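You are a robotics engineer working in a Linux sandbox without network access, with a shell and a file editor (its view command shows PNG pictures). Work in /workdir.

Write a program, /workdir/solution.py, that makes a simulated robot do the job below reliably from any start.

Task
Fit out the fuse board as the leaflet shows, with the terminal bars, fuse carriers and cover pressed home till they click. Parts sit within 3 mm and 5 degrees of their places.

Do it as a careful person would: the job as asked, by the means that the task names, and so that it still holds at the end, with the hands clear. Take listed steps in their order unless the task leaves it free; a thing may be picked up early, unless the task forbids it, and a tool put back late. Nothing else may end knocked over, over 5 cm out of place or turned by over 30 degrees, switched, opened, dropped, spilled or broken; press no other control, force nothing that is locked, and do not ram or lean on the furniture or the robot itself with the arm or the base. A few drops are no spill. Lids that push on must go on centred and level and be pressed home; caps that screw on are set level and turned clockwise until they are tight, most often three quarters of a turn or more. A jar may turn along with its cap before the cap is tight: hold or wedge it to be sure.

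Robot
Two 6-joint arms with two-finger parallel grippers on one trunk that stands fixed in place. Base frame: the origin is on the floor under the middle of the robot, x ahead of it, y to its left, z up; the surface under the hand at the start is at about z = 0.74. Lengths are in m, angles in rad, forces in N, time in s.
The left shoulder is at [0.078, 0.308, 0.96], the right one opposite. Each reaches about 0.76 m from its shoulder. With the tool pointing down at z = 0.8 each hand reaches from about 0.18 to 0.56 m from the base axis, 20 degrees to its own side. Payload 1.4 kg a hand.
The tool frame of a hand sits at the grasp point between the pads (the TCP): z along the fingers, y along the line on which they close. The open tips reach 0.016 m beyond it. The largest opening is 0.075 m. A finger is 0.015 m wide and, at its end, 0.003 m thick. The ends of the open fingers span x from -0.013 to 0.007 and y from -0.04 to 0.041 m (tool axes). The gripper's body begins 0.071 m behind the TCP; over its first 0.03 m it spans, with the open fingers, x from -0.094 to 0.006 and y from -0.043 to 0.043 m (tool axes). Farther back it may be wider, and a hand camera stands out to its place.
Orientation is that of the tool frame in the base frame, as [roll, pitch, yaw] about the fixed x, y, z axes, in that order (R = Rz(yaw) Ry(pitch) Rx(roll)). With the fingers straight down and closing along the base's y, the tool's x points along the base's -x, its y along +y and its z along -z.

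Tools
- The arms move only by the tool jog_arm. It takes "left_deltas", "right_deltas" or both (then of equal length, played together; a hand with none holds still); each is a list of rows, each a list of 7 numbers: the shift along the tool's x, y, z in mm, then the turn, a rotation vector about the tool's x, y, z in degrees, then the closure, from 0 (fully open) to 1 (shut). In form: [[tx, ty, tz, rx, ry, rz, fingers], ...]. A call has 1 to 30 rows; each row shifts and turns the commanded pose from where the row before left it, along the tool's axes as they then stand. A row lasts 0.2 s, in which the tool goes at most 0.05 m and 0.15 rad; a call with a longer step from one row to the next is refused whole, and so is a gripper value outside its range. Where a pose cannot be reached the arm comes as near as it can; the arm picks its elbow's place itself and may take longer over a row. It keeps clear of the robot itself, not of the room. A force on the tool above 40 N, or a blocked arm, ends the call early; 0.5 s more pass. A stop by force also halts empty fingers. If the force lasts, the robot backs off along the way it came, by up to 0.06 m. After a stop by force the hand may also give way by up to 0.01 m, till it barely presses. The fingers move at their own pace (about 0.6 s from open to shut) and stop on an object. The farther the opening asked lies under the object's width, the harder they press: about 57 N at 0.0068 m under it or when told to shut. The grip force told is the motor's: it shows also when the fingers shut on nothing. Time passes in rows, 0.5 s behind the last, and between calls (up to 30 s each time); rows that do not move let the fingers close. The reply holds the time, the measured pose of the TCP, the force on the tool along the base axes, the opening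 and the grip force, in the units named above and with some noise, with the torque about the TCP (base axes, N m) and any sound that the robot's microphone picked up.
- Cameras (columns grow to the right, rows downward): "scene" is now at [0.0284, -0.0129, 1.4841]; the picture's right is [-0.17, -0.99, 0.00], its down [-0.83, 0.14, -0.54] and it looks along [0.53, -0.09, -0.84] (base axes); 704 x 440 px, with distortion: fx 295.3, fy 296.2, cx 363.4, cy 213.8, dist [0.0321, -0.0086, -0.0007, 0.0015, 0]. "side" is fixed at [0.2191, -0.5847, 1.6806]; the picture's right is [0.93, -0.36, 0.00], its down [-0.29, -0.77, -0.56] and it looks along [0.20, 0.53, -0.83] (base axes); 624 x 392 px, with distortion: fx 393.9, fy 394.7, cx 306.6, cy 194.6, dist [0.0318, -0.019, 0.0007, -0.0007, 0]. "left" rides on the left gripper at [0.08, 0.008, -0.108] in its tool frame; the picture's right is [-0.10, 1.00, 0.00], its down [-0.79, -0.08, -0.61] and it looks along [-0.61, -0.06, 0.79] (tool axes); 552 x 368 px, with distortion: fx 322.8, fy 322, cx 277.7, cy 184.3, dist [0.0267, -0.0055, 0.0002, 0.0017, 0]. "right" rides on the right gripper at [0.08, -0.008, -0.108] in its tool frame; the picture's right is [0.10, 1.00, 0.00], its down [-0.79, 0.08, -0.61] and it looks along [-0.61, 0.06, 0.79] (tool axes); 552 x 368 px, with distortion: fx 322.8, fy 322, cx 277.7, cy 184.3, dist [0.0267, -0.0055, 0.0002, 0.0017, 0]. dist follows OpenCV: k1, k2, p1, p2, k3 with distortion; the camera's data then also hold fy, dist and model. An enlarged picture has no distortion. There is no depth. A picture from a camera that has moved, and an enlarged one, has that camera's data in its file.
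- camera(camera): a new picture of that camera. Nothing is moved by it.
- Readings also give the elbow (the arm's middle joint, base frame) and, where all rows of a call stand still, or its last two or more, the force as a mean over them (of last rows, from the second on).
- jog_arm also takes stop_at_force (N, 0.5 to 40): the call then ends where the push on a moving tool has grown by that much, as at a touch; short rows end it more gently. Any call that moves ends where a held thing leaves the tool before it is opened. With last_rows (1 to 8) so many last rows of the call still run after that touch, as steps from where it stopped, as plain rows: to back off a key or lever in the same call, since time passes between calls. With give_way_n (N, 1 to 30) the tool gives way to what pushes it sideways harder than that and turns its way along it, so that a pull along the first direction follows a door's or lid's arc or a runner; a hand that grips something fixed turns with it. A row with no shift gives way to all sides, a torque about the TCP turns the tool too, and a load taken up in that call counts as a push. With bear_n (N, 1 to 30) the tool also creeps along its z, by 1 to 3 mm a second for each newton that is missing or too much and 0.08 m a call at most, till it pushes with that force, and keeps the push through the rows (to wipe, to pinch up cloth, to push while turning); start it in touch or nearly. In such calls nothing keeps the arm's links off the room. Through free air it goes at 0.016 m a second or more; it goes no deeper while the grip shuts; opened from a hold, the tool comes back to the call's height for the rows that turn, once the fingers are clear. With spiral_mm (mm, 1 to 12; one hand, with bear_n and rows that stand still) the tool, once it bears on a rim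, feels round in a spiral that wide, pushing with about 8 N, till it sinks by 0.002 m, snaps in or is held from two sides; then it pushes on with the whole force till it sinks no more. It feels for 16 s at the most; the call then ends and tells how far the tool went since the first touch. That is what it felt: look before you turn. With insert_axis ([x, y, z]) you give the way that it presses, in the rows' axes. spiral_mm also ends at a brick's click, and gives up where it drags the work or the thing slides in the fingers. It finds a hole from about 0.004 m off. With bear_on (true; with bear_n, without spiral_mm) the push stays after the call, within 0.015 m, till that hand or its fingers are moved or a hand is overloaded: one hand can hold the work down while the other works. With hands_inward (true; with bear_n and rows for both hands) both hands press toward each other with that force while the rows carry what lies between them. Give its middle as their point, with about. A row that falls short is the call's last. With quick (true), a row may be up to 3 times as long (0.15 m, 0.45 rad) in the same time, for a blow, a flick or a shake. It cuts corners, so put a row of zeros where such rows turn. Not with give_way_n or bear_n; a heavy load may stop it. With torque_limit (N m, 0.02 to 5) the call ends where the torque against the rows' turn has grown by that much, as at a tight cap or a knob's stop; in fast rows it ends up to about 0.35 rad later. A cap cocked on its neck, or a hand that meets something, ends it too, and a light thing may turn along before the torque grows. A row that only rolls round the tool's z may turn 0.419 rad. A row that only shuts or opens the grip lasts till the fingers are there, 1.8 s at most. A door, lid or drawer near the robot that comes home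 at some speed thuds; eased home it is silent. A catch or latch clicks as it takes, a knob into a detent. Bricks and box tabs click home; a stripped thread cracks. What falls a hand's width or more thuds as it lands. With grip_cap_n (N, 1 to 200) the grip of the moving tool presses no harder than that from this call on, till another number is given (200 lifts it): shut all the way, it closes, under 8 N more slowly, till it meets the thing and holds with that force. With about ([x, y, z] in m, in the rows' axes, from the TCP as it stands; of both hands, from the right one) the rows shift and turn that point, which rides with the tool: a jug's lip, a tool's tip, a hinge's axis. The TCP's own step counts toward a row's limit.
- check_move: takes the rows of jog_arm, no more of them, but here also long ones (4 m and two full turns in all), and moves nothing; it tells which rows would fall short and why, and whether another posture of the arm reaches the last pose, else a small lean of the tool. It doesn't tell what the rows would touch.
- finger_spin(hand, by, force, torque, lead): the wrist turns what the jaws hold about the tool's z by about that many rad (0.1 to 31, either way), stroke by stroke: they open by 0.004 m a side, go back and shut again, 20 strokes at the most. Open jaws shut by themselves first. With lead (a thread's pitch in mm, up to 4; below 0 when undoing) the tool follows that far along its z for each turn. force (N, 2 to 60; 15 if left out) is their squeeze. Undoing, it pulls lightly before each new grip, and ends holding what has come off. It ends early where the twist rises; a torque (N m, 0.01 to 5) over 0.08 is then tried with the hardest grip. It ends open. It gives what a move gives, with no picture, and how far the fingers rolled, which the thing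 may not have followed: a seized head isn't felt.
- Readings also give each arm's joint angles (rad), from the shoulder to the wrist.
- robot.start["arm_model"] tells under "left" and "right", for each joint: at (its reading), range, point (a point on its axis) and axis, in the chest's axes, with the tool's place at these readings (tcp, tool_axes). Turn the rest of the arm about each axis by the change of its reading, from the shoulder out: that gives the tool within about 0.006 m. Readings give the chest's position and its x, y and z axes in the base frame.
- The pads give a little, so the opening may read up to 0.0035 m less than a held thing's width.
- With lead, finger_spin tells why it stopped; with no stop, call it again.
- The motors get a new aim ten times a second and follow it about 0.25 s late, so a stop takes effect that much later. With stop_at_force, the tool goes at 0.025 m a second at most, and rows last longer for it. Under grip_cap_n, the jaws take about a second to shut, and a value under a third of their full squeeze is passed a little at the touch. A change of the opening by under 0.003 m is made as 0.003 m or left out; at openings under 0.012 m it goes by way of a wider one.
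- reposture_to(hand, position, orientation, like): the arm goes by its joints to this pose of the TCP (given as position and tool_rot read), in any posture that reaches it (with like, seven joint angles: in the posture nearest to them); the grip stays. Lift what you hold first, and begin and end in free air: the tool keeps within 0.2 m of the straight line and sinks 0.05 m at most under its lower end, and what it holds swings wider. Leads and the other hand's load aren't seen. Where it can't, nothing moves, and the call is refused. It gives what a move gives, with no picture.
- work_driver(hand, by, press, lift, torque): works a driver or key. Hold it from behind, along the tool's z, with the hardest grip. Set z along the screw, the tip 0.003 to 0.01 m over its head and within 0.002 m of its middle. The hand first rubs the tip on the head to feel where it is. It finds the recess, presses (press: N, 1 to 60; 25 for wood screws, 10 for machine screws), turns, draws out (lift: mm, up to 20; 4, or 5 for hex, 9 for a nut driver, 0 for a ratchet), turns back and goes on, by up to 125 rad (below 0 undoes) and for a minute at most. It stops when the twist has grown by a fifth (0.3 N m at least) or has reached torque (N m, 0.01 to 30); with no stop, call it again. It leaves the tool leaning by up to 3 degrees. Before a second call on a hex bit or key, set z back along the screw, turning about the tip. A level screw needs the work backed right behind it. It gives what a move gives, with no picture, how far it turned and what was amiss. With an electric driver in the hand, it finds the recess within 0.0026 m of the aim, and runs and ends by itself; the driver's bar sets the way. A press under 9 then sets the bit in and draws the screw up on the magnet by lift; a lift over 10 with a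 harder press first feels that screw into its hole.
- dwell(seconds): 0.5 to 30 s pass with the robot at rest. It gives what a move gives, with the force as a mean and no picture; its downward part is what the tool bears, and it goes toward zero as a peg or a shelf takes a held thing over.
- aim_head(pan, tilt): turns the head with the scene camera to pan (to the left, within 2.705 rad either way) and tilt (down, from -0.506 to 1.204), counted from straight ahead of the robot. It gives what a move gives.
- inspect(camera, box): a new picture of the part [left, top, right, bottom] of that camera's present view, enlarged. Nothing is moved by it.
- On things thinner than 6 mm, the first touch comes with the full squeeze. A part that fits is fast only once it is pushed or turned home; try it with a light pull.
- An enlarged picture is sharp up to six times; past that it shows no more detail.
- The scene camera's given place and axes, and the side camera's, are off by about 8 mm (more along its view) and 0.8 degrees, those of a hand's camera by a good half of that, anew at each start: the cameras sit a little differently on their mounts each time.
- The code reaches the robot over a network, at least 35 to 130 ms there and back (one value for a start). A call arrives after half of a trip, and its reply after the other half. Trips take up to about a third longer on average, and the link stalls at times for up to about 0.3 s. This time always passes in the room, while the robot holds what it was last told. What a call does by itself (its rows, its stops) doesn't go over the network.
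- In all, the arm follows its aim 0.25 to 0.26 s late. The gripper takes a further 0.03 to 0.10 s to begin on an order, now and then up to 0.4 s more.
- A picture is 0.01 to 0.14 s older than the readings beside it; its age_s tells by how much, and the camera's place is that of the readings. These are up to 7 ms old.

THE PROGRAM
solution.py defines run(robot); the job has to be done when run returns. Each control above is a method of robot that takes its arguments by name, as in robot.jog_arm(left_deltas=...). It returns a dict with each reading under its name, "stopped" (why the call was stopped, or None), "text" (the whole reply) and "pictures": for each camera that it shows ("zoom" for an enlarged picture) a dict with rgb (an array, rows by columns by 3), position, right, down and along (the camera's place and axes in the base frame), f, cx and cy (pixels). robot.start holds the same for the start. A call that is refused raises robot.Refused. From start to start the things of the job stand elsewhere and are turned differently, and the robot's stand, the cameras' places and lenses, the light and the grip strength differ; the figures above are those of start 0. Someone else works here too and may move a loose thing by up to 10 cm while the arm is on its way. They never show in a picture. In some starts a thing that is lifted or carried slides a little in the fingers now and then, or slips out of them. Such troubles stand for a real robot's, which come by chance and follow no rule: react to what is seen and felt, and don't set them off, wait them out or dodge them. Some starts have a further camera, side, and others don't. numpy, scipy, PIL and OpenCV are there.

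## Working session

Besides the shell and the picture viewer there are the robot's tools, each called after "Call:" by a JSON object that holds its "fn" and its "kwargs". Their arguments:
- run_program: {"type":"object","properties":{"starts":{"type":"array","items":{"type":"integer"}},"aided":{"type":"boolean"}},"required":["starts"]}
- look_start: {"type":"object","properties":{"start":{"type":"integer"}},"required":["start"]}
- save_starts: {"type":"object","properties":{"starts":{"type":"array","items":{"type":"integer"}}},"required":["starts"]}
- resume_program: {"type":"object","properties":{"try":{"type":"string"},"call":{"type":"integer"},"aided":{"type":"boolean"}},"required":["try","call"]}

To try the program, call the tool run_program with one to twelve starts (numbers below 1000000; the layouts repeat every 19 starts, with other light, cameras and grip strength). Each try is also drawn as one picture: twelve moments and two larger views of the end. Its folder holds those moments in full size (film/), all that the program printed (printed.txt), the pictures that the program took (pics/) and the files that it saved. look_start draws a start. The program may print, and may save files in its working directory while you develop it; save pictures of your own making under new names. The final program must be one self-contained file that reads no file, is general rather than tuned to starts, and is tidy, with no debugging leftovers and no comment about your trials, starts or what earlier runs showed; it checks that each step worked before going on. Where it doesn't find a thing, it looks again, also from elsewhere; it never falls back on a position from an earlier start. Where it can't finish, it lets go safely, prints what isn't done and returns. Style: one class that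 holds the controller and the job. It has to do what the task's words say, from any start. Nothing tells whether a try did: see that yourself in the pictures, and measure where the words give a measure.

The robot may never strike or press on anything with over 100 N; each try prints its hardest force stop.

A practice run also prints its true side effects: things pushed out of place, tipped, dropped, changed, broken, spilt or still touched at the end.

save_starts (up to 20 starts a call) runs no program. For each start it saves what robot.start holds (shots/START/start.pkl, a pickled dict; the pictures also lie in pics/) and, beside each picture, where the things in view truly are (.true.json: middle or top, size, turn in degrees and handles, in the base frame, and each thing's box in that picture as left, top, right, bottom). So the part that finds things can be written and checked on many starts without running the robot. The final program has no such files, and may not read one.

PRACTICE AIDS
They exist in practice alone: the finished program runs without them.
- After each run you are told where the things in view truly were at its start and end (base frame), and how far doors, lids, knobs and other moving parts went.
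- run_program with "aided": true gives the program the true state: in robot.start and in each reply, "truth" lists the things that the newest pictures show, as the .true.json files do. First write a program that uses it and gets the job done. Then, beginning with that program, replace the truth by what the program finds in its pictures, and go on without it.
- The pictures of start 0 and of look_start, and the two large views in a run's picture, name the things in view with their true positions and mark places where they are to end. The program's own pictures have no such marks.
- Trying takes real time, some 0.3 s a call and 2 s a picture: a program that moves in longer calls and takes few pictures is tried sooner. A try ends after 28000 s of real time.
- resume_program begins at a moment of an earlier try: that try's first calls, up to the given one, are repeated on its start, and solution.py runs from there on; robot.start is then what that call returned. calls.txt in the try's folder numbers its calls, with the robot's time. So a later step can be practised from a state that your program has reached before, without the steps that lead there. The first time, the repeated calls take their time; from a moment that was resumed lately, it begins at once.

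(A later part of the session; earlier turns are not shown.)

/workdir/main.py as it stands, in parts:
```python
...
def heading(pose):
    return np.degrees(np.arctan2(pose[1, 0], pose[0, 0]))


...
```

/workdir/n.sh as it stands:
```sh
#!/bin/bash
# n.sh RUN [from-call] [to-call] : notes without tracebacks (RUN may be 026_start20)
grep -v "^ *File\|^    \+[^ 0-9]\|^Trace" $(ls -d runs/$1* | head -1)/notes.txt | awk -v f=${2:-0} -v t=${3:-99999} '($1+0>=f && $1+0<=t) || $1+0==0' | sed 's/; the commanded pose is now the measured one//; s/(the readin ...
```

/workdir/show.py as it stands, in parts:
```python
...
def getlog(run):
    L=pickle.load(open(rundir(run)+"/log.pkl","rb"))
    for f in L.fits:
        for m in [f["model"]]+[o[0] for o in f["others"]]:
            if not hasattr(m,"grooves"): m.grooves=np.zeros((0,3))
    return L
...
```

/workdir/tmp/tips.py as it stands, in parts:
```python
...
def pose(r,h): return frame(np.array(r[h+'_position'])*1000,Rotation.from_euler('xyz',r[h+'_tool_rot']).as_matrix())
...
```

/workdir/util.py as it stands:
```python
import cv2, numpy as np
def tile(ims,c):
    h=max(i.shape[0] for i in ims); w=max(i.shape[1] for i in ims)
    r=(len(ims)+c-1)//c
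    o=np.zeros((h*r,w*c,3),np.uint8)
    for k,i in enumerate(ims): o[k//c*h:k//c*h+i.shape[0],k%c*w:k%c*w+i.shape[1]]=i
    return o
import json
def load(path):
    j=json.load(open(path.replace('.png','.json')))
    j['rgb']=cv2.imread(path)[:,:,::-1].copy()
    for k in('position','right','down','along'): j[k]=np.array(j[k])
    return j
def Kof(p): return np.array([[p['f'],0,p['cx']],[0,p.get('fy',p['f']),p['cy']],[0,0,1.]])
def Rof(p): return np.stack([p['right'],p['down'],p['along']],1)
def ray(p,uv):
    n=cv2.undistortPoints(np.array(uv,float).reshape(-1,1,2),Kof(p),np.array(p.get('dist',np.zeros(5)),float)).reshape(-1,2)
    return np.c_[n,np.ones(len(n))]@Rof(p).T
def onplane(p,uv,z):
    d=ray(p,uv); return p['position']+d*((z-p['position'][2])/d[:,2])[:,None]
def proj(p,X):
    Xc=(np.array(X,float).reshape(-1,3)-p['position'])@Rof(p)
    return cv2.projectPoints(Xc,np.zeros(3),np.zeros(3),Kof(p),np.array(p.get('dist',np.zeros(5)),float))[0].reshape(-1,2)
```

```bash
cd /workdir; cp solution.py tmp/sol_048.py; ./n.sh 048_start123 | grep -v "settle\|held\|board\|checkpoint" | cut -c1-190 | head -90
```

```text
   8     6 eye [3.7 -4.7 -2.3 -0.1 0.0 0.1] 0.06
  17    15 eye [6.7 2.5 -1.9 -0.1 0.0 0.1] 0.08
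  21    19 leaflet 0.68 [710.3 -59.6 740.1] -94.61
  42    72 stock 19 []
  42    72 survey 19
  43    90 == move [634.4 -162.4 740.0] [0.0 0.0 1.0] right (40, 0, -20) 30.00 97.11 to [360.0 -60.0 740.0] [0.0 0.0 1.0] [0.4 0.5 -0.8] [0.5 0.5 -0.8]
  46   106 loose 0.71 0.83 [-1.0 0.9 -2.9 -0.2 -0.3 -0.0]
  48   110 loose 0.74 0.70 [0.2 -0.3 0.5 -0.2 -0.1 0.3]
  50   116 gripped [0.8 0.6 0.5] 9.00
  57   132 bear 2 [0.0 0.0] [0.5 -0.4 0.9] [0.1 -0.8 1.0] [0.1 0.1 -0.1] None
  58   132 eased [-0.0 -0.6 0.1]
  60   136 == terminal bar 1 left -20 0 0 24.00 46.82 tilt 8.00
  68   158 loose 0.07 0.00 [-0.1 -10.5 -0.1 0.0 0.0 -0.0]
  68   158 MISHAP the brass bar is not where it was
  75   172 stock 18 [('bar', 'brass')]
  76   172 examined bar brass [347.1 18.0 760.0] 0.35 True | 1.15 t1 | 0.12 t179 | -0.73 t90 | -0.92 t90
  77   172 examined bar brass [449.7 -331.6 760.0] 0.36 True | -0.97 t91 | -0.58 t89 | -1.02 t0 | -0.40 t180
  78   172 examined bar brass [435.9 -390.9 760.0] 0.39 True | -1.01 t90 | -0.59 t90 | -0.85 t0 | -0.35 t180
  78   172   fallen 0.35 True [352.4 18.6 747.0] [0.0 0.0 1.0] -48.12
  78   172   fallen 0.36 True [446.7 -337.1 760.0] [0.0 0.0 -1.0] 166.53
  78   172   fallen 0.39 True [431.0 -398.8 764.5] [0.0 0.0 -1.0] 163.82
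  78   172 survey 19
  79   189 == move [700.6 -341.5 740.0] [0.0 0.0 1.0] right (48, 0, -50) 64.00 120.31 to [360.0 0.0 740.0] [0.0 0.0 1.0] [0.7 0.2 -0.7] [0.5 0.5 -0.7]
  84   202 loose 0.77 0.78 [1.9 5.3 -3.6 0.5 0.6 0.2]
  86   206 loose 0.78 0.77 [1.5 1.5 1.5 -0.1 0.0 1.1]
  89   213 gripped [0.6 0.8 2.3] 0.00
  90   215 MISHAP the fingers missed the brass bar
  97   225 stock 17 [('bar', 'brass'), ('bar', 'brass')]
  98   225 examined bar brass [695.1 -334.4 760.0] 0.48 True | 0.67 t179 | 1.36 t1 | -0.48 t90 | -1.01 t90
  99   225 examined bar brass [347.1 18.0 760.0] 0.34 True | 1.23 t1 | 0.21 t179 | -0.73 t90 | -0.92 t90
 100   225 examined bar brass [439.9 -370.6 760.0] 0.45 True | -0.97 t92 | -0.59 t88 | -0.96 t0 | -0.39 t180
 100   225   fallen 0.48 True [707.2 -340.7 747.0] [0.0 0.0 1.0] 123.08
 100   225   fallen 0.34 True [351.5 17.7 747.0] [0.0 0.0 1.0] -47.96
 100   225   fallen 0.45 True [441.0 -359.9 760.0] [0.0 0.0 -1.0] 166.41
 101   225 examined bar brass [347.1 18.0 760.0] 0.34 True | 0.19 t180 | 1.20 t1 | -0.91 t90 | -0.73 t90
 102   225 examined bar brass [439.9 -370.6 760.0] 0.44 True | -0.63 t88 | -1.00 t91 | -0.39 t180 | -0.94 t0
 102   225   fallen 0.34 True [351.4 17.6 747.0] [0.0 0.0 1.0] -48.07
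 102   225   fallen 0.44 True [440.3 -362.9 760.0] [0.0 0.0 -1.0] 166.36
 102   225 survey 19
 103   245 == move [707.2 -340.7 740.0] [0.0 0.0 1.0] right (48, -14, 0) 26.00 119.93 to [360.0 0.0 740.0] [0.0 0.0 1.0] [0.7 0.3 -0.6] [0.5 0.5 -0.7]
 107   256 loose 0.80 0.99 [0.4 0.8 -4.5 -0.2 0.1 -0.4]
 109   260 loose 0.75 0.74 [0.1 -0.6 1.0 -0.0 0.0 -0.1]
 111   266 gripped [-0.2 -0.8 1.9] 8.80
 119   286 bear 2 [0.0 0.0] [-1.5 0.0 2.8] [0.3 0.4 2.2] [-0.1 -0.2 0.1] None
 120   286 eased [1.2 0.5 1.7]
 122   290 == terminal bar 1 left -30 0 0 24.00 46.63 tilt 6.00
 130   312 loose 0.58 0.96 [2.6 -7.9 2.4 -0.0 0.0 -0.2]
 132   316 loose 0.60 0.96 [0.2 -0.3 0.5 -0.1 0.0 0.3]
 134   322 gripped [0.4 -0.7 2.3] 9.20
 143   347 off [-1.0 -0.3 11.9]
 145   354 bear 4 [0.0 0.0] [0.5 -0.3 3.5] [0.2 -0.6 3.4] [0.1 -0.1 -0.1] False
 146   355 eased [0.5 -0.1 2.6]
 149   359 == push terminal bar 1 left False 0 [-11.8 -43.9 -28.4] 17.88
 153   367 seated 0.68 0.95 [-0.9 -0.0 3.0 -0.0 -3.1 0.0]
 155   372 down [0.9 -0.4 3.1]
 156   374 bear 4 [0.0 0.0] [-1.5 2.0 4.4] [0.1 0.1 3.6] [-0.0 -0.0 -0.1] False
 157   376 TEXT heard: snap
 157   376 bear 10 [0.0 0.0] [-2.9 0.3 11.3] [-0.9 0.4 3.1] [-0.3 0.2 0.5] True
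 161   382 MISHAP the brass bar cannot be got at
 168   395 stock 17 [('bar', 'brass')]
 169   395 examined bar brass [444.1 -354.5 760.0] 0.43 True | -0.59 t88 | -0.94 t92 | -1.02 t0 | -0.40 t180
 170   395 examined bar brass [347.3 18.3 760.0] 0.34 True | 1.23 t2 | 0.23 t178 | -0.73 t91 | -0.92 t89
 171   395 examined bar brass [449.4 51.4 760.0] 0.44 True | -1.05 t0 | -0.38 t180 | -1.05 t90 | -0.67 t90
 171   395   fallen 0.43 True [440.9 -360.5 760.0] [0.0 0.0 -1.0] -13.64
 171   395   fallen 0.34 True [351.7 18.1 747.0] [0.0 0.0 1.0] -48.55
 171   395   fallen 0.44 True [446.6 52.1 775.0] [0.0 0.0 -1.0] -0.11
 171   395 survey 18
 172   412 MISHAP the brass bar cannot be got at
 176   417 stock 17 [('bar', 'brass')]
 177   417 examined bar brass [347.3 18.2 760.0] 0.34 True | 1.21 t1 | 0.19 t179 | -0.73 t90 | -0.91 t90
 178   417 examined bar brass [440.1 -371.6 760.0] 0.43 True | -0.97 t92 | -0.63 t89 | -0.99 t0 | -0.41 t180
 178   417   fallen 0.34 True [352.2 18.5 747.0] [0.0 0.0 1.0] -48.19
 178   417   fallen 0.43 True [440.6 -361.5 760.0] [0.0 0.0 -1.0] 166.36
 178   417 survey 18
 179   433 MISHAP the brass bar cannot be got at
 183   437 stock 17 [('bar', 'brass')]
 184   437 examined bar brass [347.3 18.2 760.0] 0.34 True | 1.18 t1 | 0.18 t179 | -0.87 t90 | -0.73 t90
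 185   437 examined bar brass [434.6 -393.9 760.0] 0.43 True | -0.99 t91 | -0.58 t90 | -0.98 t0 | -0.39 t180
 186   437 examined bar brass [446.5 -344.1 760.0] 0.41 True | -0.98 t91 | -0.57 t89 | -0.41 t180 | -1.03 t0
 187   437 examined bar brass [458.1 -294.2 760.0] 0.35 True | -0.58 t90 | -0.96 t90 | -0.44 t180 | -1.04 t0
 187   437   fallen 0.34 True [351.5 17.8 747.0] [0.0 0.0 1.0] 131.93
 187   437   fallen 0.43 True [432.1 -402.1 758.5] [0.0 0.0 -1.0] 166.85
 187   437   fallen 0.41 True [443.3 -350.5 760.0] [0.0 0.0 -1.0] -13.79
 187   437   fallen 0.35 True [455.6 -297.7 760.0] [0.0 0.0 -1.0] 167.43
 187   437 survey 18
 188   456 MISHAP the brass bar cannot be got at
 191   456 stock 17 [('bar', 'brass')]
 192   456 examined bar brass [347.2 18.2 760.0] 0.34 True | 1.20 t1 | 0.20 t179 | -0.73 t90 | -0.92 t90
 193   456 examined bar brass [434.9 -394.9 760.0] 0.43 True | -0.95 t91 | -0.60 t89 | -0.38 t180 | -0.99 t0
 194   456 examined bar brass [446.6 -343.5 760.0] 0.40 True | -0.95 t91 | -0.60 t89 | -0.99 t0 | -0.41 t180
```

```bash
cd /workdir; ./n.sh 048_start110 | grep  "==\|MISHAP\|mishap\|stock\|fallen\|TEXT\|survey" | cut -c1-170 | head -100
```

```text
  42    71 stock 17 [('shield', 'white'), ('shield', 'white')]
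  42    71 survey 17
  45    96 stock 19 []
  46   101 == move [562.8 -291.9 740.0] [0.0 0.0 1.0] right (0, 0, 0) 24.00 70.59 to [360.0 -60.0 740.0] [0.0 0.0 1.0] [-0.0 0.0 -1.0] [0.0 0.0 -1.0]
  55   126 TEXT stopped in row 1 (right hand): the held thing left the tool
  56   126 MISHAP the right arm was stopped: stopped in row 1 (right hand): the held thing left the tool
  62   135 stock 17 [('bar', 'brass'), ('shield', 'white')]
  63   135   fallen 0.73 True [562.4 -291.2 747.0] [0.0 0.0 1.0] 9.82
  63   135 survey 18
  66   161 stock 19 []
  67   165 == move [562.4 -291.2 740.0] [0.0 0.0 1.0] right (10, 0, 0) 24.00 85.57 to [360.0 -60.0 740.0] [0.0 0.0 1.0] [-0.0 0.2 -1.0] [0.1 0.1 -1.0]
  70   174 MISHAP the brass bar is not where it was
  76   185 stock 16 [('bar', 'brass'), ('shield', 'white'), ('shield', 'white')]
  77   185   fallen 0.72 True [591.9 -249.1 747.0] [0.0 0.0 1.0] 12.88
  77   185 survey 17
  80   207 stock 19 []
  81   211 == move [591.9 -249.1 740.0] [0.0 0.0 1.0] right (0, -8, 0) 24.00 82.33 to [360.0 -60.0 740.0] [0.0 0.0 1.0] [0.1 0.0 -1.0] [0.0 0.0 -1.0]
  86   224 MISHAP the brass bar is not where it was
  92   236 stock 17 [('bar', 'brass'), ('shield', 'white')]
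  92   236 survey 17
  95   257 stock 18 [('bar', 'brass')]
  97   257   fallen 0.44 True [403.8 -270.7 770.5] [1.0 0.0 0.0] -28.18
  97   257   fallen 0.42 False [399.0 -356.0 795.3] [-0.8 0.6 0.1] 86.09
  98   264 == move [672.2 -403.3 740.0] [0.0 0.0 1.0] right (44, 0, 20) 30.00 108.22 to [360.0 -60.0 740.0] [0.0 0.0 1.0] [0.5 -0.5 -0.7] [0.5 0.5 -0.7]
 116   309 == terminal bar 1 left -20 0 0 24.00 58.85 tilt 12.00
 144   379 == push terminal bar 1 left False 0 [-11.8 -43.9 -28.4] 17.90
 152   395 TEXT heard: snap
 157   402 == move [410.0 -274.0 770.5] [1.0 0.0 0.0] right (2, 0, 235) 28.00 101.81 to [363.5 -53.9 780.0] [0.0 -1.0 0.0] [0.3 0.5 -0.8] [0.7 -0.4 -0.6]
 163   420 MISHAP the brass bar is not where it was
 169   428 stock 16 [('bar', 'brass'), ('shield', 'white')]
 170   428   fallen 0.72 True [591.8 -249.1 747.0] [0.0 0.0 1.0] 13.00
 170   428 survey 17
 173   451 stock 18 []
 174   455 == move [591.8 -249.1 740.0] [0.0 0.0 1.0] right (0, -8, 0) 24.00 64.63 to [360.0 -60.0 740.0] [0.0 0.0 1.0] [0.1 0.0 -1.0] [-0.0 0.0 -1.0]
 179   466 MISHAP the brass bar is not where it was
 185   478 stock 16 [('bar', 'brass'), ('shield', 'white')]
 185   478 survey 16
 188   500 stock 17 [('bar', 'brass')]
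 190   500   fallen 0.45 True [404.4 -270.2 770.5] [-1.0 0.0 0.0] 152.03
 190   500   fallen 0.40 False [400.8 -356.8 796.8] [-0.1 -0.6 0.8] -93.11
 191   507 == move [410.6 -273.4 770.5] [-1.0 0.0 0.0] right (2, 0, 55) 28.00 136.51 to [363.5 -53.9 780.0] [0.0 1.0 0.0] [0.3 0.5 -0.8] [0.7 -0.4 -0.6]
 194   515 MISHAP the brass bar is not where it was
 200   523 stock 16 [('bar', 'brass'), ('shield', 'white')]
 201   523   fallen 0.72 True [592.3 -249.3 747.0] [0.0 0.0 1.0] 12.51
 201   523 survey 17
 204   547 stock 18 []
 205   551 == move [592.3 -249.3 740.0] [0.0 0.0 1.0] right (10, -8, 0) 24.00 79.64 to [360.0 -60.0 740.0] [0.0 0.0 1.0] [0.1 0.2 -1.0] [-0.1 0.1 -1.0]
 223   591 == terminal bar 2 right -30 0 0 24.00 41.15 tilt -6.00
 249   651 == push terminal bar 2 right False 0 [5.2 -39.8 14.4] 17.05
 257   668 TEXT heard: snap
 263   677 == green shield of way 1 left 15 0 0 36.00 15.00 tilt 0.00
 306   756 == red shield of way 2 left 20 0 0 36.00 21.26 tilt 0.00
 332   798 == white shield of way 3 left 20 0 0 36.00 21.26 tilt 0.00
 358   841 == blue shield of way 4 left 25 0 0 36.00 23.76 tilt 0.00
 394   902 == red shield of way 5 left 30 0 0 36.00 26.26 tilt 0.00
 419   945 == yellow shield of way 6 left 30 0 0 36.00 28.50 tilt 0.00
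 446   994 MISHAP the white shield cannot be got at
 453  1006 stock 10 [('shield', 'white')]
 453  1006 survey 10
 457  1025 stock 11 []
 458  1028 MISHAP the white shield cannot be got at
 464  1038 stock 10 [('shield', 'white')]
 464  1038 survey 10
 467  1056 stock 10 [('shield', 'white')]
 469  1061 stock 11 []
 470  1064 MISHAP the white shield cannot be got at
 476  1073 stock 10 [('shield', 'white')]
 476  1073 survey 10
 479  1091 stock 11 []
 480  1094 MISHAP the white shield cannot be got at
 486  1105 stock 10 [('shield', 'white')]
 486  1105 survey 10
 489  1123 stock 10 [('shield', 'white')]
 491  1127 stock 11 []
 492  1130 MISHAP the white shield cannot be got at
 498  1140 stock 10 [('shield', 'white')]
 498  1140 survey 10
 501  1158 stock 11 []
 502  1161 MISHAP the white shield cannot be got at
 508  1171 stock 10 [('shield', 'white')]
 508  1171 survey 10
 511  1189 stock 11 []
 512  1192 MISHAP the white shield cannot be got at
```

```bash
cd /workdir; cat src/d_gone.py; cat src/c_vision.py
```

```text
# ---------------------------------------------------------------- parts that have fallen

ASKEW_DOUBT = spread(4, 4)    # of the pose of a part that does not lie flat


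def hue_gaps(colours, colour):
    """The angles by which colours, in whatever shade, differ from this one and from the nearest ground's."""
    lengths = np.linalg.norm(colours, axis=-1) + 1
    own, *grounds = (np.arccos(np.minimum(colours @ (other / np.linalg.norm(other)) / lengths, 1))
                     for other in np.float32([colour, RGB["table"], RGB["wood"]]))
    return own, np.minimum(*grounds)


def patches(chart, colour):
    """Points a little over the table in line with the largest patches of a colour on the map."""
    own, ground = hue_gaps(chart.rgb, RGB[colour])
    masks, found = [own < np.minimum(ground, 0.35), ~(chart.grounds["table"] & chart.shown)], []
    if colour == "white":
        around = cv2.morphologyEx(chart.rgb.min(2), cv2.MORPH_OPEN, np.ones((21, 21)))
        masks = [(own < 0.15) & (chart.rgb.min(2) > 1.1 * np.maximum(around, min(RGB["table"])))]
    for mask in masks:
        for operation in cv2.MORPH_CLOSE, cv2.MORPH_OPEN:
            mask = cv2.morphologyEx(np.uint8(mask), operation, np.ones((3, 3)))
        count, labels = cv2.connectedComponents(mask)
        found += [cells for cells in (labels == n for n in range(1, count))
                  if 120 < cells.sum() * CELL ** 2 < 4000 and np.median(own[cells]) < 0.35]
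    points, eye = [], chart.camera[:3, 3]
    for point in (chart.points[cells].mean(0) for cells in sorted(found, key=np.sum, reverse=True)):
        if all(np.linalg.norm(point - other) > 25 for other in points):
            points.append(point)
    return [point + (eye - point) * 12 / (eye - point)[2] for point in points[:4]]


def wire_scores(view, image, half, axes, middles, gap):
    """How well the edges of a box show, for many poses (camera frame); the image's last layer marks its hue."""
    a, b, c, i, j = EDGES.T
    unit, depths = np.eye(3), middles[:, 2:]
    centres = ((2 * i - 1) * half[b])[:, None] * unit[b] + ((2 * j - 1) * half[c])[:, None] * unit[c]
    ends = (centres + end * (half[a] - 1.5)[:, None] * unit[a] for end in (-1, 1))
    first, last = (np.float32(project(view, end @ axes.transpose(0, 2, 1) + middles[:, None])) for end in ends)
    eye = -np.einsum("nij,ni->nj", axes, middles)
    widths = np.array([(eye[:, n] * (2 * side - 1) - half[n]) * 2 * half[across] / depths
                       for n, side, across in ((b, i, c), (c, j, b))])
    length = np.linalg.norm(last - first, axis=2) + 1e-3
    normal = (last - first)[..., ::-1] * np.float32((-1, 1)) / length[..., None]
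    outward = np.sign((normal * (first - project(view, middles)[:, None])).sum(2))
    normal *= np.float32(outward * gap * view.f / depths)[..., None]
    line = first[:, :, None] + (last - first)[:, :, None] * np.linspace(0.05, 0.95, 6, dtype=np.float32)[:, None]
    inner, outer = (sample(image, (line + side * normal[:, :, None]).reshape(-1, 72, 2)).reshape(-1, 12, 6, 4)
                    for side in (-1, 1))
    change = np.abs(inner - outer)[..., :3].sum(3) / (inner + outer + 20)[..., :3].sum(3)
    change *= inner[..., 3] / (change + 0.04)
    rim = (change * (1 - 0.5 * outer[..., 3])).mean(2) - 0.15
    crease = ((change * outer[..., 3]).mean(2) - 0.15) * np.clip(widths.min(0) / 8 - 0.125, 0, 0.5)
    return (length * depths / view.f * np.choose((widths > 0).sum(0), (0, rim, crease))).sum(1) / (4 * half.sum())


def find_box(view, camera, kind, point):
    """Particle search for a part's body near a point: a score, whether it lies flat, and the pose of its middle."""
    rng, eye, shape = np.random.default_rng(0), inverse(camera), KINDS[kind]
    colour = np.median(sample(view.rgb, project(view, apply(eye, point + rng.normal(0, 3, (1, 200, 3)))))[0], 0)
    own, ground = hue_gaps(view.rgb, colour)
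    alike = np.clip(1 + (ground - 0.5 * own) / 0.07, 0, 1) * np.clip((0.55 - own) / 0.15, 0, 1)
    image, half = np.float32(np.dstack([view.rgb, alike * view.free])), np.array(shape.size) / 2 - 0.3 * shape.radius
    flat, middles = np.arange(1600) < 400, np.tile(point, (1600, 1))
    lying = Rotation.from_rotvec(np.outer(rng.uniform(0, 7, 400), (0, 0, 1))).as_matrix()
    axes = np.r_[lying @ rng.choice(QUARTER_TURNS, 400)[:, :3, :3], Rotation.random(1200, 0).as_matrix()]
    for gap in np.geomspace(4, 1, 22):
        tries = 6000 // len(flat)
        axes, middles, flat = (np.repeat(column, tries, 0) for column in (axes, middles, flat))
        twists = gap * rng.normal(0, 1, (len(flat), 6)) * rng.uniform(0.1, 0.9, (len(flat), 1))
        twists[::tries], twists[flat, 3:5] = 0, 0
        axes, middles = Rotation.from_rotvec(0.05 * twists[:, 3:]).as_matrix() @ axes, middles + twists[:, :3]
        score = (wire_scores(view, image, half, eye[:3, :3] @ axes, apply(eye, middles), gap)
                 - ((middles - point)[:, 2] / 150) ** 2 + 0.07 * flat)
        best = score.reshape(-1, tries).argmax(1) + np.arange(0, len(flat), tries)
        best = best[np.argsort(-score[best])]
        best = np.concatenate([group[:int(0.83 * len(group)) + 1] for group in (best[flat[best]], best[~flat[best]])])
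        axes, middles, flat, score = axes[best], middles[best], flat[best], score[best]
    return score.max(), flat[score.argmax()], frame(middles[score.argmax()], axes[score.argmax()])


def markings(view, kind, colour, pose):
    """How much speaks for this pose (camera frame) of a part, among those that fill the same box.

    A bar has screws on top and holes in its sides, a shield has funnels round the holes in its top,
    and a carrier has print on top and blades below.
    """
    def grid(centre, size):
        steps = (np.linspace(-side / 2, side / 2, int(4 * side) + 1) for side in size)
        return np.stack(np.meshgrid(*steps), -1).reshape(int(4 * size[1]) + 1, -1, 3) + centre

    def seen(points):
        return sample(view.rgb, project(view, apply(pose, points))) + 1

    def odd(colours, plain):
        return np.linalg.norm(colours - plain, axis=-1) / np.linalg.norm(plain, axis=-1)

    eye, top, score = inverse(pose @ middle_of(kind))[:3, 3], top_of(kind), 0.0
    eye /= np.linalg.norm(eye)
    if kind == "bar":
        for y in SCREWS_Y[1:]:
            (screw, beside), (hole, solid_side) = ([seen(grid((x, y + shift, z), size)).mean((0, 1)) for shift in (0, -5.5)]
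                                                   for x, z, size in ((0, top + 0.5, (3, 3, 0)), (5 * np.sign(eye[0]), 6.5, (0, 2, 3))))
            score += max(eye[2], 0) * (np.clip(5 * (screw - beside)[2] / beside[0], 0, 1) - 0.4) / 3
            score += abs(eye[0]) * (np.clip(2.5 * (1 - hole.sum() / solid_side.sum()), 0, 1) - 0.4) / 3
        return score
    for y in BLADES_Y:
        face = seen(grid((0, y, top * (eye[2] > 0)), (14, 11, 0)))
        plain = np.median(face, (0, 1))
        if kind == "shield":
            change = odd(face, plain)
            hole = cv2.dilate((change > change.max() / 2).astype(np.uint8), np.ones((9, 9)))
            score += eye[2] * (np.clip(20 * ((change > 0.07) & (hole == 0)).mean(), 0, 1) - 0.4)
            continue
        inked = ((face - plain) / ((0 if colour in ("white", "yellow") else 256) - plain)).min(2)
        inked *= face[..., 2] > 0.8 * face[..., 0] * min(1, plain[2] / plain[0])
        score += 4 * max(eye[2], 0) * (np.clip(inked / 0.15, 0, 1).mean() - 0.09)
        blade, aside = grid((0, y, -10), (0, 0, 14)), np.cross(eye, (0, 0, 1)) / np.hypot(*eye[:2])
        aside *= np.abs(aside) @ (3, 1, 0) + 1.5
        apart = np.minimum(*(odd(seen(blade), seen(blade + side * aside)) for side in (-1, 1)))[0]
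        shown = cast([(body_model(kind, colour), pose)], apply(pose, blade[0])).depth > 1
        score += (shown * (np.minimum(apart / 0.25, 1) - 0.35)).mean()
    return score


def examine(view, camera, kind, colour, point, around):
    """The part that may lie near this point in any way at all, with a score."""
    (score, flat, box), size, poses = find_box(view, camera, kind, point), np.array(KINDS[kind].size), []
    for angle in (0, 180, 90, 270) if abs(size[0] - size[2]) < 5 else (0, 180):
        pose = box @ spin(y=angle) @ inverse(middle_of(kind))
        lie, prior = lie_of(pose), inverse(camera) @ pose
        fit = fit_edges(view, turned_model(body_model(kind, colour), lie), prior @ lie, prior @ lie,
                        spread(2, (1.5, 1.5, 3) if flat else 3), reaches=(4, 3, 2))
        poses.append((markings(view, kind, colour, fit.pose @ inverse(lie)), camera @ fit.pose @ inverse(lie)))
    note('examined', kind, colour, point, score, flat, *(f'| {s:.2f} t{np.degrees(np.arccos(p[2, 2])):.0f}' for s, p in poses)) #DEV
    pose = max(poses, key=lambda pair: pair[0])[1]
    pose, body = levelled(pose) if flat else pose, surface_points(body_model(kind, colour))
    towards = camera[:3, 3] - pose[:3, 3]
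    lowest = apply(pose, corners(part_model(kind, colour)))[:, 2].min()
    for height in np.arange(0, 70, 1.5):
        rested = frame(towards / towards[2] * (TABLE_Z + height - lowest)) @ pose
        if clearance(apply(rested, body), around) > -2.5:
            break
    thing = make_thing(kind, colour, raised(rested, 1.5 * (height > 0)))
    thing.score, thing.flat, thing.handled = score, flat, True
    thing.doubt = spread((4, 4, 2 + 2 * (height > 0)), (0.3, 0.3, 5)) if flat else ASKEW_DOUBT
    return thing

# ---------------------------------------------------------------- pictures and model fitting

EDGES = np.array([(a, b, c, i, j) for a, b, c in ((0, 1, 2), (1, 2, 0), (2, 0, 1))
                  for i in (0, 1) for j in (0, 1)])
GAMMA = 2.2    # edges are placed in linear light, where blur does not shift them


def make_view(picture):
    """An enlarged picture with its camera's told pose and a mask of the pixels that may be used."""
    rgb = picture["rgb"].astype(np.float32)
    axes = Rotation.from_matrix(np.stack([picture[key] for key in ("right", "down", "along")], 1))
    return Record(rgb=cv2.GaussianBlur(rgb, (0, 0), 0.7), light=cv2.GaussianBlur((rgb / 255) ** GAMMA, (0, 0), 0.7),
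                  size=np.array(rgb.shape[1::-1]),
                  f=picture["f"], centre=np.array([picture["cx"], picture["cy"]]),
                  told=frame(np.array(picture["position"]) * 1000, axes.as_matrix()),
                  free=np.ones(rgb.shape[:2], np.uint8))


def copied(view):
    return Record(**{**vars(view), "free": view.free.copy()})


def project(view, points):
    return view.f * points[..., :2] / np.maximum(points[..., 2:], 1.0) + view.centre


def rays(view, pixels):
    flat = (np.asarray(pixels, float) - view.centre) / view.f
    return np.concatenate([flat, np.ones_like(flat[..., :1])], -1)


def on_plane(view, camera, pixels, height):
    """Where the pixels' rays meet the level plane at this height."""
    along = rays(view, pixels) @ camera[:3, :3].T
    return camera[:3, 3] + along * (height - camera[2, 3]) / np.minimum(along[..., 2:], -1e-3)


def sample(image, pixels):
    pixels = pixels.astype(np.float32)
    return cv2.remap(image, pixels[..., 0], pixels[..., 1], cv2.INTER_LINEAR, borderMode=cv2.BORDER_REPLICATE)


def tinted(colours):
    """Colours with their brightness played down, since shade changes it more than the hue."""
    colours = np.asarray(colours, np.float32)
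    return colours - 0.6 * colours.mean(-1, keepdims=True)


def usable(view, pixels):
    whole = np.round(pixels).astype(np.int32)
    inside = np.clip(whole, 2, np.int32(view.size - 3))
    return (whole == inside).all(-1) & (view.free[inside[..., 1], inside[..., 0]] > 0)


def hide(view, points, margin):
    """Bars the outline of these points (camera frame), grown by some pixels, from use."""
    hull = cv2.convexHull(np.round(project(view, points)).astype(np.int32))
    cv2.fillConvexPoly(view.free, hull, 0)
    cv2.polylines(view.free, [hull], True, 0, 2 * int(margin) + 1)


def hide_hand(view, tool, opening):
    margin = 1.5 + view.f / 110
    for piece, side in product(FINGER, (-1, 1)):
        hide(view, apply(tool, (piece + (0, opening / 2, 0)) * (1, side, 1)), margin)
    hide(view, apply(tool, list(product([9], (-90, 90), (-63, -120)))), margin)


def cast(scene, directions):
    """What each ray meets among (model, pose) pairs: depth, colour, face axis, model and box number."""
    count = len(directions)
    hit = Record(depth=np.full(count, np.inf), colour=np.tile(np.array(RGB["table"], float), (count, 1)),
                 face=np.full(count, 2), model=np.full(count, -1), box=np.full(count, -1))
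    for number, (model, pose) in enumerate(scene):
        along = directions @ pose[:3, :3]
        along = np.where(np.abs(along) < 1e-9, 1e-9, along)[:, None]
        low, high = ((model.span[:, :, end] - inverse(pose)[:3, 3]) / along for end in (0, 1))
        near = np.minimum(low, high)
        depth = near.max(2)
        depth = np.where((depth <= np.maximum(low, high).min(2)) & (depth > 0), depth, np.inf)
        ray = np.flatnonzero(depth.min(1) < hit.depth)
        box = depth[ray].argmin(1)
        hit.depth[ray], hit.colour[ray] = depth[ray, box], model.colour[box]
        hit.face[ray], hit.model[ray], hit.box[ray] = near[ray, box].argmax(1), number, box
    hit.shaded = hit.colour * np.where(hit.face == 2, 1.0, 0.8)[:, None]
    return hit


def edge_axes(view, pose, points, directions):
    """The pixels of points on a model's edges, with the edges' tangents and normals there."""
    pixels = project(view, apply(pose, points))
    tangent = project(view, apply(pose, points + 0.1 * directions)) - pixels
    tangent /= np.linalg.norm(tangent, axis=1)[:, None] + 1e-12
    return pixels, tangent, tangent[:, ::-1] * (-1, 1)


def outline(view, model, pose, others, creases):
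    """Points on the model's edges that should show, with the change of colour expected across them."""
    eye = inverse(pose)[:3, 3]
    marks = [np.empty((0, 3))]
    for box, (edge, (a, b, c, i, j)) in product(np.flatnonzero(model.weight > 0), enumerate(EDGES)):
        span, radius = model.span[box], model.radius[box]
        facing = int((eye[b] - span[b, i]) * (2 * i - 1) > 0) + int((eye[c] - span[c, j]) * (2 * j - 1) > 0)
        if facing == 0 or (facing == 2 and (radius > 0.6 or not creases)):
            continue
        line = np.empty((40, 3))
        line[:, a], line[:, b], line[:, c] = np.linspace(*span[a] + (radius, -radius), 40), span[b, i], span[c, j]
        seen = apply(pose, line)
        pixels = project(view, seen)
        near = (seen[:, 2] > 10) & (np.abs(pixels - view.size / 2) < 0.6 * view.size).all(1)
        run = np.r_[0, np.cumsum(np.linalg.norm(np.diff(pixels, axis=0), axis=1) * (near[1:] & near[:-1]))]
        at = np.interp(np.arange(2.5, run[-1] - 2, 4.0), run, line[:, a])
        marks.append(np.c_[np.full(len(at), box), np.full(len(at), edge), at])
    box, edge, at = np.concatenate(marks).T
    box, n = box.astype(int), np.arange(len(at))
    a, b, c, i, j = EDGES[edge.astype(int)].T
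    points, along, inward = np.zeros((3, len(at), 3))
    points[n, a], points[n, b], points[n, c] = at, model.span[box, b, i], model.span[box, c, j]
    along[n, a], inward[n, b], inward[n, c] = 1, 1 - 2 * i, 1 - 2 * j
    pixels, _, normal = edge_axes(view, pose, points, along)
    far_left, left, right, far_right = (cast([(model, pose), *others], rays(view, pixels + side * normal))
                                        for side in (-2.0, -0.3, 0.3, 2.0))
    crease = (far_left.colour == far_right.colour).all(1)
    keep = (usable(view, pixels)
            & (((left.model == 0) & (left.box == box)) | ((right.model == 0) & (right.box == box)))
            & (np.minimum(left.depth, right.depth) > apply(pose, points)[:, 2] * (1 - 4 / view.f) - 0.3)
            & (left.colour == far_left.colour).all(1) & (right.colour == far_right.colour).all(1)
            & (~crease | ((far_left.face != far_right.face) & creases)))
    outward = np.cross(along, points - eye)
    outward *= (-np.sign((outward * inward).sum(1)) / np.linalg.norm(outward, axis=1))[:, None]
    points += model.radius[box][:, None] * (inward + outward)
    grooves = model.grooves[usable(view, project(view, apply(pose, model.grooves))) & (eye[2] > model.grooves[:, 2])]
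    ones = np.ones(len(grooves))
    return Record(points=np.r_[points[keep], grooves], along=np.r_[along[keep], np.outer(ones, (1, 0, 0))],
                  change=np.r_[(far_right.shaded - far_left.shaded)[keep], 0 * grooves],
                  crease=np.r_[crease[keep], ones == 0], weight=np.r_[model.weight[box][keep], ones],
                  groove=np.r_[np.zeros(keep.sum(), bool), ones == 1])


def find_edges(view, pose, marks, reach):
    """The picture's edge nearest to each mark, within some pixels: its place, normal and strength."""
    pixels, tangent, normal = edge_axes(view, pose, marks.points, marks.along)
    offsets = np.arange(-reach - 2, reach + 2.1, 0.5)
    across = pixels[:, None] + offsets[None, :, None] * normal[:, None]
    profile = sum(sample(view.light, across + k * tangent[:, None]) for k in (-1.2, 0, 1.2)) / 3
    profile *= 255 / GAMMA * (profile.mean(1, keepdims=True) + 0.003) ** (1 / GAMMA - 1)
    change, offsets = profile[:, 4:] - profile[:, :-4], offsets[2:-2]
    hollow = (profile[:, 4:] + profile[:, :-4] - 2 * profile[:, 2:-2]).sum(2)
    expected = marks.change / (np.linalg.norm(marks.change, axis=1)[:, None] + 1e-6)
    size = np.where(marks.groove[:, None], hollow, np.linalg.norm(change, axis=2))
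    response = np.where((marks.crease | marks.groove)[:, None], size, (change * expected[:, None]).sum(2))
    response *= usable(view, across[:, 2:-2])
    before, here, after = response[:, :-2], response[:, 1:-1], response[:, 2:]
    peak = (here >= before) & (here > after) & (before != 0) & (after != 0)
    score = (peak * np.maximum(here, 0) ** 1.5 / (np.abs(size[:, 1:-1]) + 1e-6)
             * np.exp(-0.5 * (offsets[1:-1] / (0.8 * reach + 1)) ** 2))
    best = np.arange(len(score)), score.argmax(1)
    bend = np.minimum(before[best] - 2 * here[best] + after[best], -1e-6)
    offset = offsets[1:-1][best[1]] + 0.5 * np.clip(0.5 * (before[best] - after[best]) / bend, -1, 1)
    return pixels + offset[:, None] * normal, normal, np.clip((here[best] - 5) / 25, 0, 1) * (score[best] > 0)


def fit_edges(view, model, pose, prior, cov, others=(), reaches=(6, 4, 3, 2)):
    """Refines a pose (camera frame); gives it with its covariance and the share of edges that agree."""
    information = np.linalg.inv(cov)
    for reach in reaches:
        marks = outline(view, model, pose, others, reach <= 3)
        if (~marks.crease).sum() < 8:
            return Record(pose=pose, cov=cov, quality=0.0)
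        found, normal, strength = find_edges(view, pose, marks, reach)
        for round_ in range(5):
            seen = apply(pose, marks.points)
            miss = ((found - project(view, seen)) * normal).sum(1)
            slope = np.c_[normal, -(normal * seen[:, :2]).sum(1) / seen[:, 2]] * view.f / seen[:, 2:] @ pose[:3, :3]
            slope = np.c_[slope, np.cross(marks.points, slope)]
            scale = max(0.5, reach * (0.6 - 0.09 * round_))
            weight = strength * marks.weight / (2 * scale * (1 + (miss / scale) ** 2)) ** 2
            total = (slope.T * weight) @ slope + information
            pose = pose @ step(np.linalg.solve(total, slope.T @ (weight * miss) - information @ between(prior, pose)))
    agree = (np.abs(miss) < 1.2) & (strength > 0.1)
    return Record(pose=pose, cov=np.linalg.inv(total), quality=agree[~marks.crease].mean())


def colour_marks(view, model, pose, others, rng):
    """Points on and beside the model, most of them near its edges, with their expected colours."""
    ends = corners(model)[np.tile(model.weight > 0, 8)]
    seen = apply(pose, ends)
    pixels, pad = project(view, seen), 12 * view.f / max(np.median(seen[:, 2]), 60)
    low, high = np.maximum(pixels.min(0) - pad, -0.15 * view.size), np.minimum(pixels.max(0) + pad, 1.15 * view.size)
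    if (high - low < 8).any():
        return None
    cell = np.sqrt(np.prod(high - low) / 9000)
    grid = np.stack(np.meshgrid(*(np.arange(a, b, cell) for a, b in zip(low, high))), -1)
    directions = rays(view, grid.reshape(-1, 2))
    hit = cast([(model, pose), *others], directions)
    points = np.where((hit.model >= 0)[:, None], apply(inverse(pose), directions * np.minimum(hit.depth, 1e4)[:, None]),
                      on_plane(view, inverse(pose), grid.reshape(-1, 2), ends[:, 2].min()))
    beside = np.linalg.norm((points - np.clip(points, ends.min(0), ends.max(0)))[:, :2], axis=1) < 12
    image = hit.shaded.reshape(*grid.shape[:2], 3)
    contrast = np.linalg.norm(image - cv2.GaussianBlur(image, (0, 0), 3), axis=2).ravel()
    chance = (np.minimum(contrast, 30) + 4) * beside
    if np.count_nonzero(chance) < 30:
        return None
    chosen = rng.choice(len(points), min(500, np.count_nonzero(chance)), replace=False, p=chance / chance.sum())
    return points[chosen], hit.shaded[chosen]


def search_pose(view, model, prior, cov, others=(), tries=1200):
    """Cross-entropy search around a prior pose, scored by how expected and seen colours correlate."""
    rng = np.random.default_rng(0)
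    mean, scatter = np.zeros(6), cov
    for round_ in range(5):
        if round_ in (0, 2):
            marks = colour_marks(view, model, prior @ step(mean), others, rng)
            if marks is None:
                return prior, 0.0
        twists = rng.multivariate_normal(mean, scatter, tries * (1 if round_ else 2), method="eigh")
        twists[0] = mean
        axes = prior[:3, :3] @ Rotation.from_rotvec(twists[:, 3:]).as_matrix()
        points = np.float32(marks[0]) @ np.float32(axes.transpose(0, 2, 1))
        pixels = np.float32(project(view, points + np.float32(apply(prior, twists[:, :3]))[:, None]))
        blurred = cv2.GaussianBlur(tinted(view.rgb), (0, 0), np.clip(0.12 * np.median(pixels.std(0)), 1, 6))
        used = usable(view, pixels)[..., None].astype(np.float32)
        count = used.sum(1, keepdims=True) + 1e-3
        seen, wanted = sample(blurred, pixels), tinted(marks[1])[None]
        seen, wanted = (used * (colours - (used * colours).sum(1, keepdims=True) / count) for colours in (seen, wanted))
        match = (seen * wanted).sum((1, 2)) / np.sqrt((seen ** 2).sum((1, 2)) * (wanted ** 2).sum((1, 2)) + 1e-3)
        match *= np.minimum(1, count.ravel() / (0.7 * np.median(count) + 10))
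        score = match - 0.004 * ((twists @ np.linalg.inv(cov)) * twists).sum(1)
        best = np.argsort(-score)[:30]
        mean = np.average(twists[best], 0, np.exp((score[best] - score[best[0]]) / 0.03))
        scatter = 1.3 * np.cov(twists[best].T) + 0.002 * cov
    return prior @ step(mean), match[best[0]]


def locate(view, model, prior, cov, others=(), tries=1200):
    """A model's pose in the camera's frame: a coarse search by colour, then a fit to the edges."""
    pose, match = search_pose(view, model, prior, cov, others, tries)
    fit = fit_edges(view, model, pose, prior, 2 * cov, others)
    fit.match = match
    return fit


def locate_part(view, model, prior, cov, others, tries):
    """Like locate; but a row of screws also fits when it is whole screws off, so those places are compared."""
    shifts = both_ways((SCREWS_Y.step, 2 * SCREWS_Y.step)) if len(model.grooves) else [0]
    return max((locate(view, model, prior @ frame((0, shift, 0)), cov, others, tries) for shift in shifts),
               key=lambda fit: fit.match + fit.quality)


def find_apex(view, pixel):
    """The topmost point of the dark fingertip that is expected near this pixel, or None."""
    zoom = 4 * view.f / 323
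    reach = int(9 * zoom)
    patch = cv2.getRectSubPix(view.rgb, (2 * reach + 1,) * 2, tuple(map(float, pixel)))
    grey = cv2.resize(patch, None, fx=4, fy=4, interpolation=cv2.INTER_CUBIC).max(2)
    dark, light = np.percentile(grey, 1.5), np.median(grey[:len(grey) // 2])
    _, labels, stats, _ = cv2.connectedComponentsWithStats((grey < (dark + light) / 2).astype(np.uint8))
    rising = [n for n, (_, top, _, height, _) in enumerate(stats)
              if n and top > 0 and top + height == len(grey) and height > 4 * zoom]
    if light < dark + 45 or not rising:
        return None
    finger = max(rising, key=lambda n: stats[n, 4])
    top = stats[finger, 1]
    columns = np.nonzero(labels[top:top + int(3 * zoom)] == finger)[1]
    if np.ptp(columns) > 14 * zoom:
        return None
    return pixel - reach + np.array([columns.mean() + 0.5, top]) / 4 - 0.5
```

```bash
cd /workdir; cat show.py; ./n.sh 048_start110 42 90 | grep "loose\|board\|MISHAP\|gripped"; ./n.sh 048_start110 174 210 | grep "loose\|MISHAP"; ./n.sh 048_start123 0 68 | grep "board\|loose"
```

```text
"""python3 show.py RUN call[,call..] [cols] [crop x0,y0,x1,y1] [zoom] [nofit] -> tmp/a.png with the fits drawn"""
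import sys,pickle,glob
from main import *
from util import load,tile
def rundir(r): return sorted(glob.glob(f'/workdir/runs/{r}*'))[0]
def picfile(run,call):
    d=rundir(run)
    calls=[int(l.split()[0]) for l in open(d+'/calls.txt') if l.split()[-1]=='inspect']
    files=sorted(glob.glob(d+'/pics/*_zoom.png'),key=lambda f:int(f.split('/')[-1].split('_')[0]))
    return files[calls.index(call)-len(calls)]
def getview(run,f):
    p=load(picfile(run,f['call'])); v=make_view(p); v.raw=p['rgb']; v.free=cv2.imdecode(f['free'],0); return v
def getlog(run):
    L=pickle.load(open(rundir(run)+"/log.pkl","rb"))
    for f in L.fits:
        for m in [f["model"]]+[o[0] for o in f["others"]]:
            if not hasattr(m,"grooves"): m.grooves=np.zeros((0,3))
    return L
def draw(im,v,model,pose,others,zoom,col):
    o=outline(v,model,pose,others,True)
    for (u,w),c in zip(project(v,apply(pose,o.points)),o.crease):
        u,w=int(round((u+.5)*zoom-.5)),int(round((w+.5)*zoom-.5))
        if 0<=u<im.shape[1] and 0<=w<im.shape[0]: cv2.circle(im,(u,w),int(zoom>1.4),(255,255,0) if c else col,-1)
if __name__=='__main__':
    run=sys.argv[1]; L=getlog(run); ims=[]; zoom=float(sys.argv[5]) if len(sys.argv)>5 else 1
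    for c in map(int,sys.argv[2].split(',')):
        im=cv2.resize(cv2.imread(picfile(run,c)),None,fx=zoom,fy=zoom,interpolation=cv2.INTER_CUBIC)
        im=(255*(im/255.)**.7).astype(np.uint8)
        for f in L.fits:
            if f['call']==c and 'nofit' not in sys.argv: draw(im,getview(run,f),f['model'],f['fit'].pose,f['others'],zoom,(255,0,255) if len(f['model'].span)>10 else (0,255,0))
        if len(sys.argv)>4 and ',' in sys.argv[4]:
            x0,y0,x1,y1=[int(int(x)*zoom) for x in sys.argv[4].split(',')]; im=im[y0:y1,x0:x1].copy()
        cv2.putText(im,str(c),(3,14),0,.5,(255,255,255)); ims.append(im)
    cv2.imwrite('/workdir/tmp/a.png',tile(ims,int(sys.argv[3]) if len(sys.argv)>3 else 3))
  49   112 loose 0.64 1.00 [0.6 0.3 0.2 -0.6 -0.0 0.5]
  51   116 loose 0.54 0.99 [-0.5 0.7 0.3 -0.3 -0.0 -0.4]
  53   123 gripped [-0.0 -1.2 1.1] 9.20
  56   126 MISHAP the right arm was stopped: stopped in row 1 (right hand): the held thing left the tool
  70   174 loose 0.01 0.00 [0.0 -11.0 0.0 0.0 -0.0 0.0]
  70   174 MISHAP the brass bar is not where it was
  84   220 loose 0.58 0.96 [0.3 -1.3 1.0 -0.5 -0.0 -0.9]
  86   224 loose 0.47 0.97 [-0.1 0.7 -0.4 -0.3 -0.0 0.1]
  86   224 loose 0.48 0.96 [-0.1 0.6 0.7 -0.4 -0.0 0.1]
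  86   224 MISHAP the brass bar is not where it was
 177   462 loose 0.60 0.93 [0.2 -0.1 0.7 -0.4 -0.0 -0.9]
 179   466 loose 0.48 0.97 [0.2 -1.4 -0.6 -0.2 -0.0 -0.0]
 179   466 loose 0.49 0.97 [0.2 -1.6 0.3 -0.5 -0.0 -0.1]
 179   466 MISHAP the brass bar is not where it was
 194   515 loose 0.62 0.17 [-1.1 -0.4 0.5 -0.0 0.0 -0.0]
 194   515 MISHAP the brass bar is not where it was
 208   559 loose 0.68 0.95 [0.6 0.3 1.5 -0.4 -0.1 -0.2]
 210   562 loose 0.58 0.97 [-0.4 -0.1 -0.7 -0.3 -0.0 -0.0]
  20    19 rough board 0.80 0.39
  24    30 board 0.88 0.75 [16.0 -1.6 -12.4 0.8 -2.2 1.7] [0.2 0.5 0.4 0.1 0.1 0.0]
  26    34 board 0.79 0.60 [-0.9 1.1 0.2 -0.2 -0.1 0.0] [0.3 0.5 0.3 0.2 0.2 0.1]
  28    39 board 0.93 0.80 [0.6 -0.4 0.0 -0.0 0.4 0.1] [0.4 0.4 0.3 0.2 0.2 0.1]
  33    55 board 0.90 0.73 [15.8 1.3 -10.6 1.4 -1.8 2.9] [0.2 0.3 0.4 0.1 0.1 0.0]
  35    58 board 0.81 0.70 [-0.7 -1.2 -0.2 0.2 0.0 0.1] [0.4 0.5 0.5 0.2 0.2 0.1]
  37    64 board 0.86 0.85 [1.3 0.5 -0.7 0.5 0.1 -0.2] [0.4 0.3 0.3 0.2 0.2 0.1]
  46   106 loose 0.71 0.83 [-1.0 0.9 -2.9 -0.2 -0.3 -0.0]
  48   110 loose 0.74 0.70 [0.2 -0.3 0.5 -0.2 -0.1 0.3]
  68   158 loose 0.07 0.00 [-0.1 -10.5 -0.1 0.0 0.0 -0.0]
```

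```bash
cd /workdir; python3 show.py 048_start123 73,74,75,76,77,78 3 x 0.75 nofit; cp tmp/a.png tmp/b.png; python3 show.py 048_start110 84,86,453,455,457,467 3 x 0.7; python3 - <<'E'
from show import *
L=getlog('048_start110')
for c in sorted(L.states):
    if c in (46,446,458,470):
        s=pickle.loads(L.states[c]); print(c,[(t.kind,t.colour,t.pose[:3,3].round(),round(heading(t.pose)),t.score and round(t.score,2)) for t in s['loose'] if t.kind!='carrier'])
E
```

```text
46 [('shield', 'red', array([556., 327., 740.]), 112, np.float64(1.4)), ('shield', 'red', array([586., 274., 740.]), 105, np.float64(1.38)), ('shield', 'yellow', array([372., 321., 740.]), 64, np.float64(1.37)), ('cover', 'brown', array([707., 297., 740.]), 73, np.float64(1.37)), ('shield', 'blue', array([553., 218., 740.]), 108, np.float64(1.37)), ('shield', 'blue', array([460., 215., 740.]), 83, np.float64(1.35)), ('shield', 'green', array([379., 206., 740.]), 123, np.float64(1.22)), ('bar', 'brass', array([ 563., -292.,  740.]), 7, np.float64(1.21)), ('bar', 'brass', array([ 672., -403.,  740.]), 22, np.float64(1.19)), ('shield', 'white', array([ 805., -287.,  740.]), 78, np.float64(1.03)), ('shield', 'white', array([ 777., -281.,  740.]), 79, np.float64(0.89))]
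446 [('cover', 'brown', array([707., 297., 740.]), 73, np.float64(1.38)), ('shield', 'blue', array([460., 215., 740.]), 83, np.float64(1.35)), ('shield', 'white', array([ 811., -285.,  740.]), 79, np.float64(0.96))]
458 [('cover', 'brown', array([707., 297., 740.]), 73, np.float64(1.37)), ('shield', 'blue', array([460., 215., 740.]), 83, np.float64(1.36)), ('shield', 'white', array([ 811., -287.,  740.]), 79, np.float64(1.03))]
470 [('cover', 'brown', array([707., 297., 740.]), 73, np.float64(1.37)), ('shield', 'blue', array([460., 215., 740.]), 83, np.float64(1.35)), ('shield', 'white', array([ 693., -244.,  740.]), 169, np.float64(1.17))]Traceback (most recent call last):
  File "/workdir/show.py", line 27, in <module>
    im=cv2.resize(cv2.imread(picfile(run,c)),None,fx=zoom,fy=zoom,interpolation=cv2.INTER_CUBIC)
                             ~~~~~~~^^^^^^^
  File "/workdir/show.py", line 10, in picfile
    return files[calls.index(call)-len(calls)]
                 ~~~~~~~~~~~^^^^^^
ValueError: 455 is not in list
```

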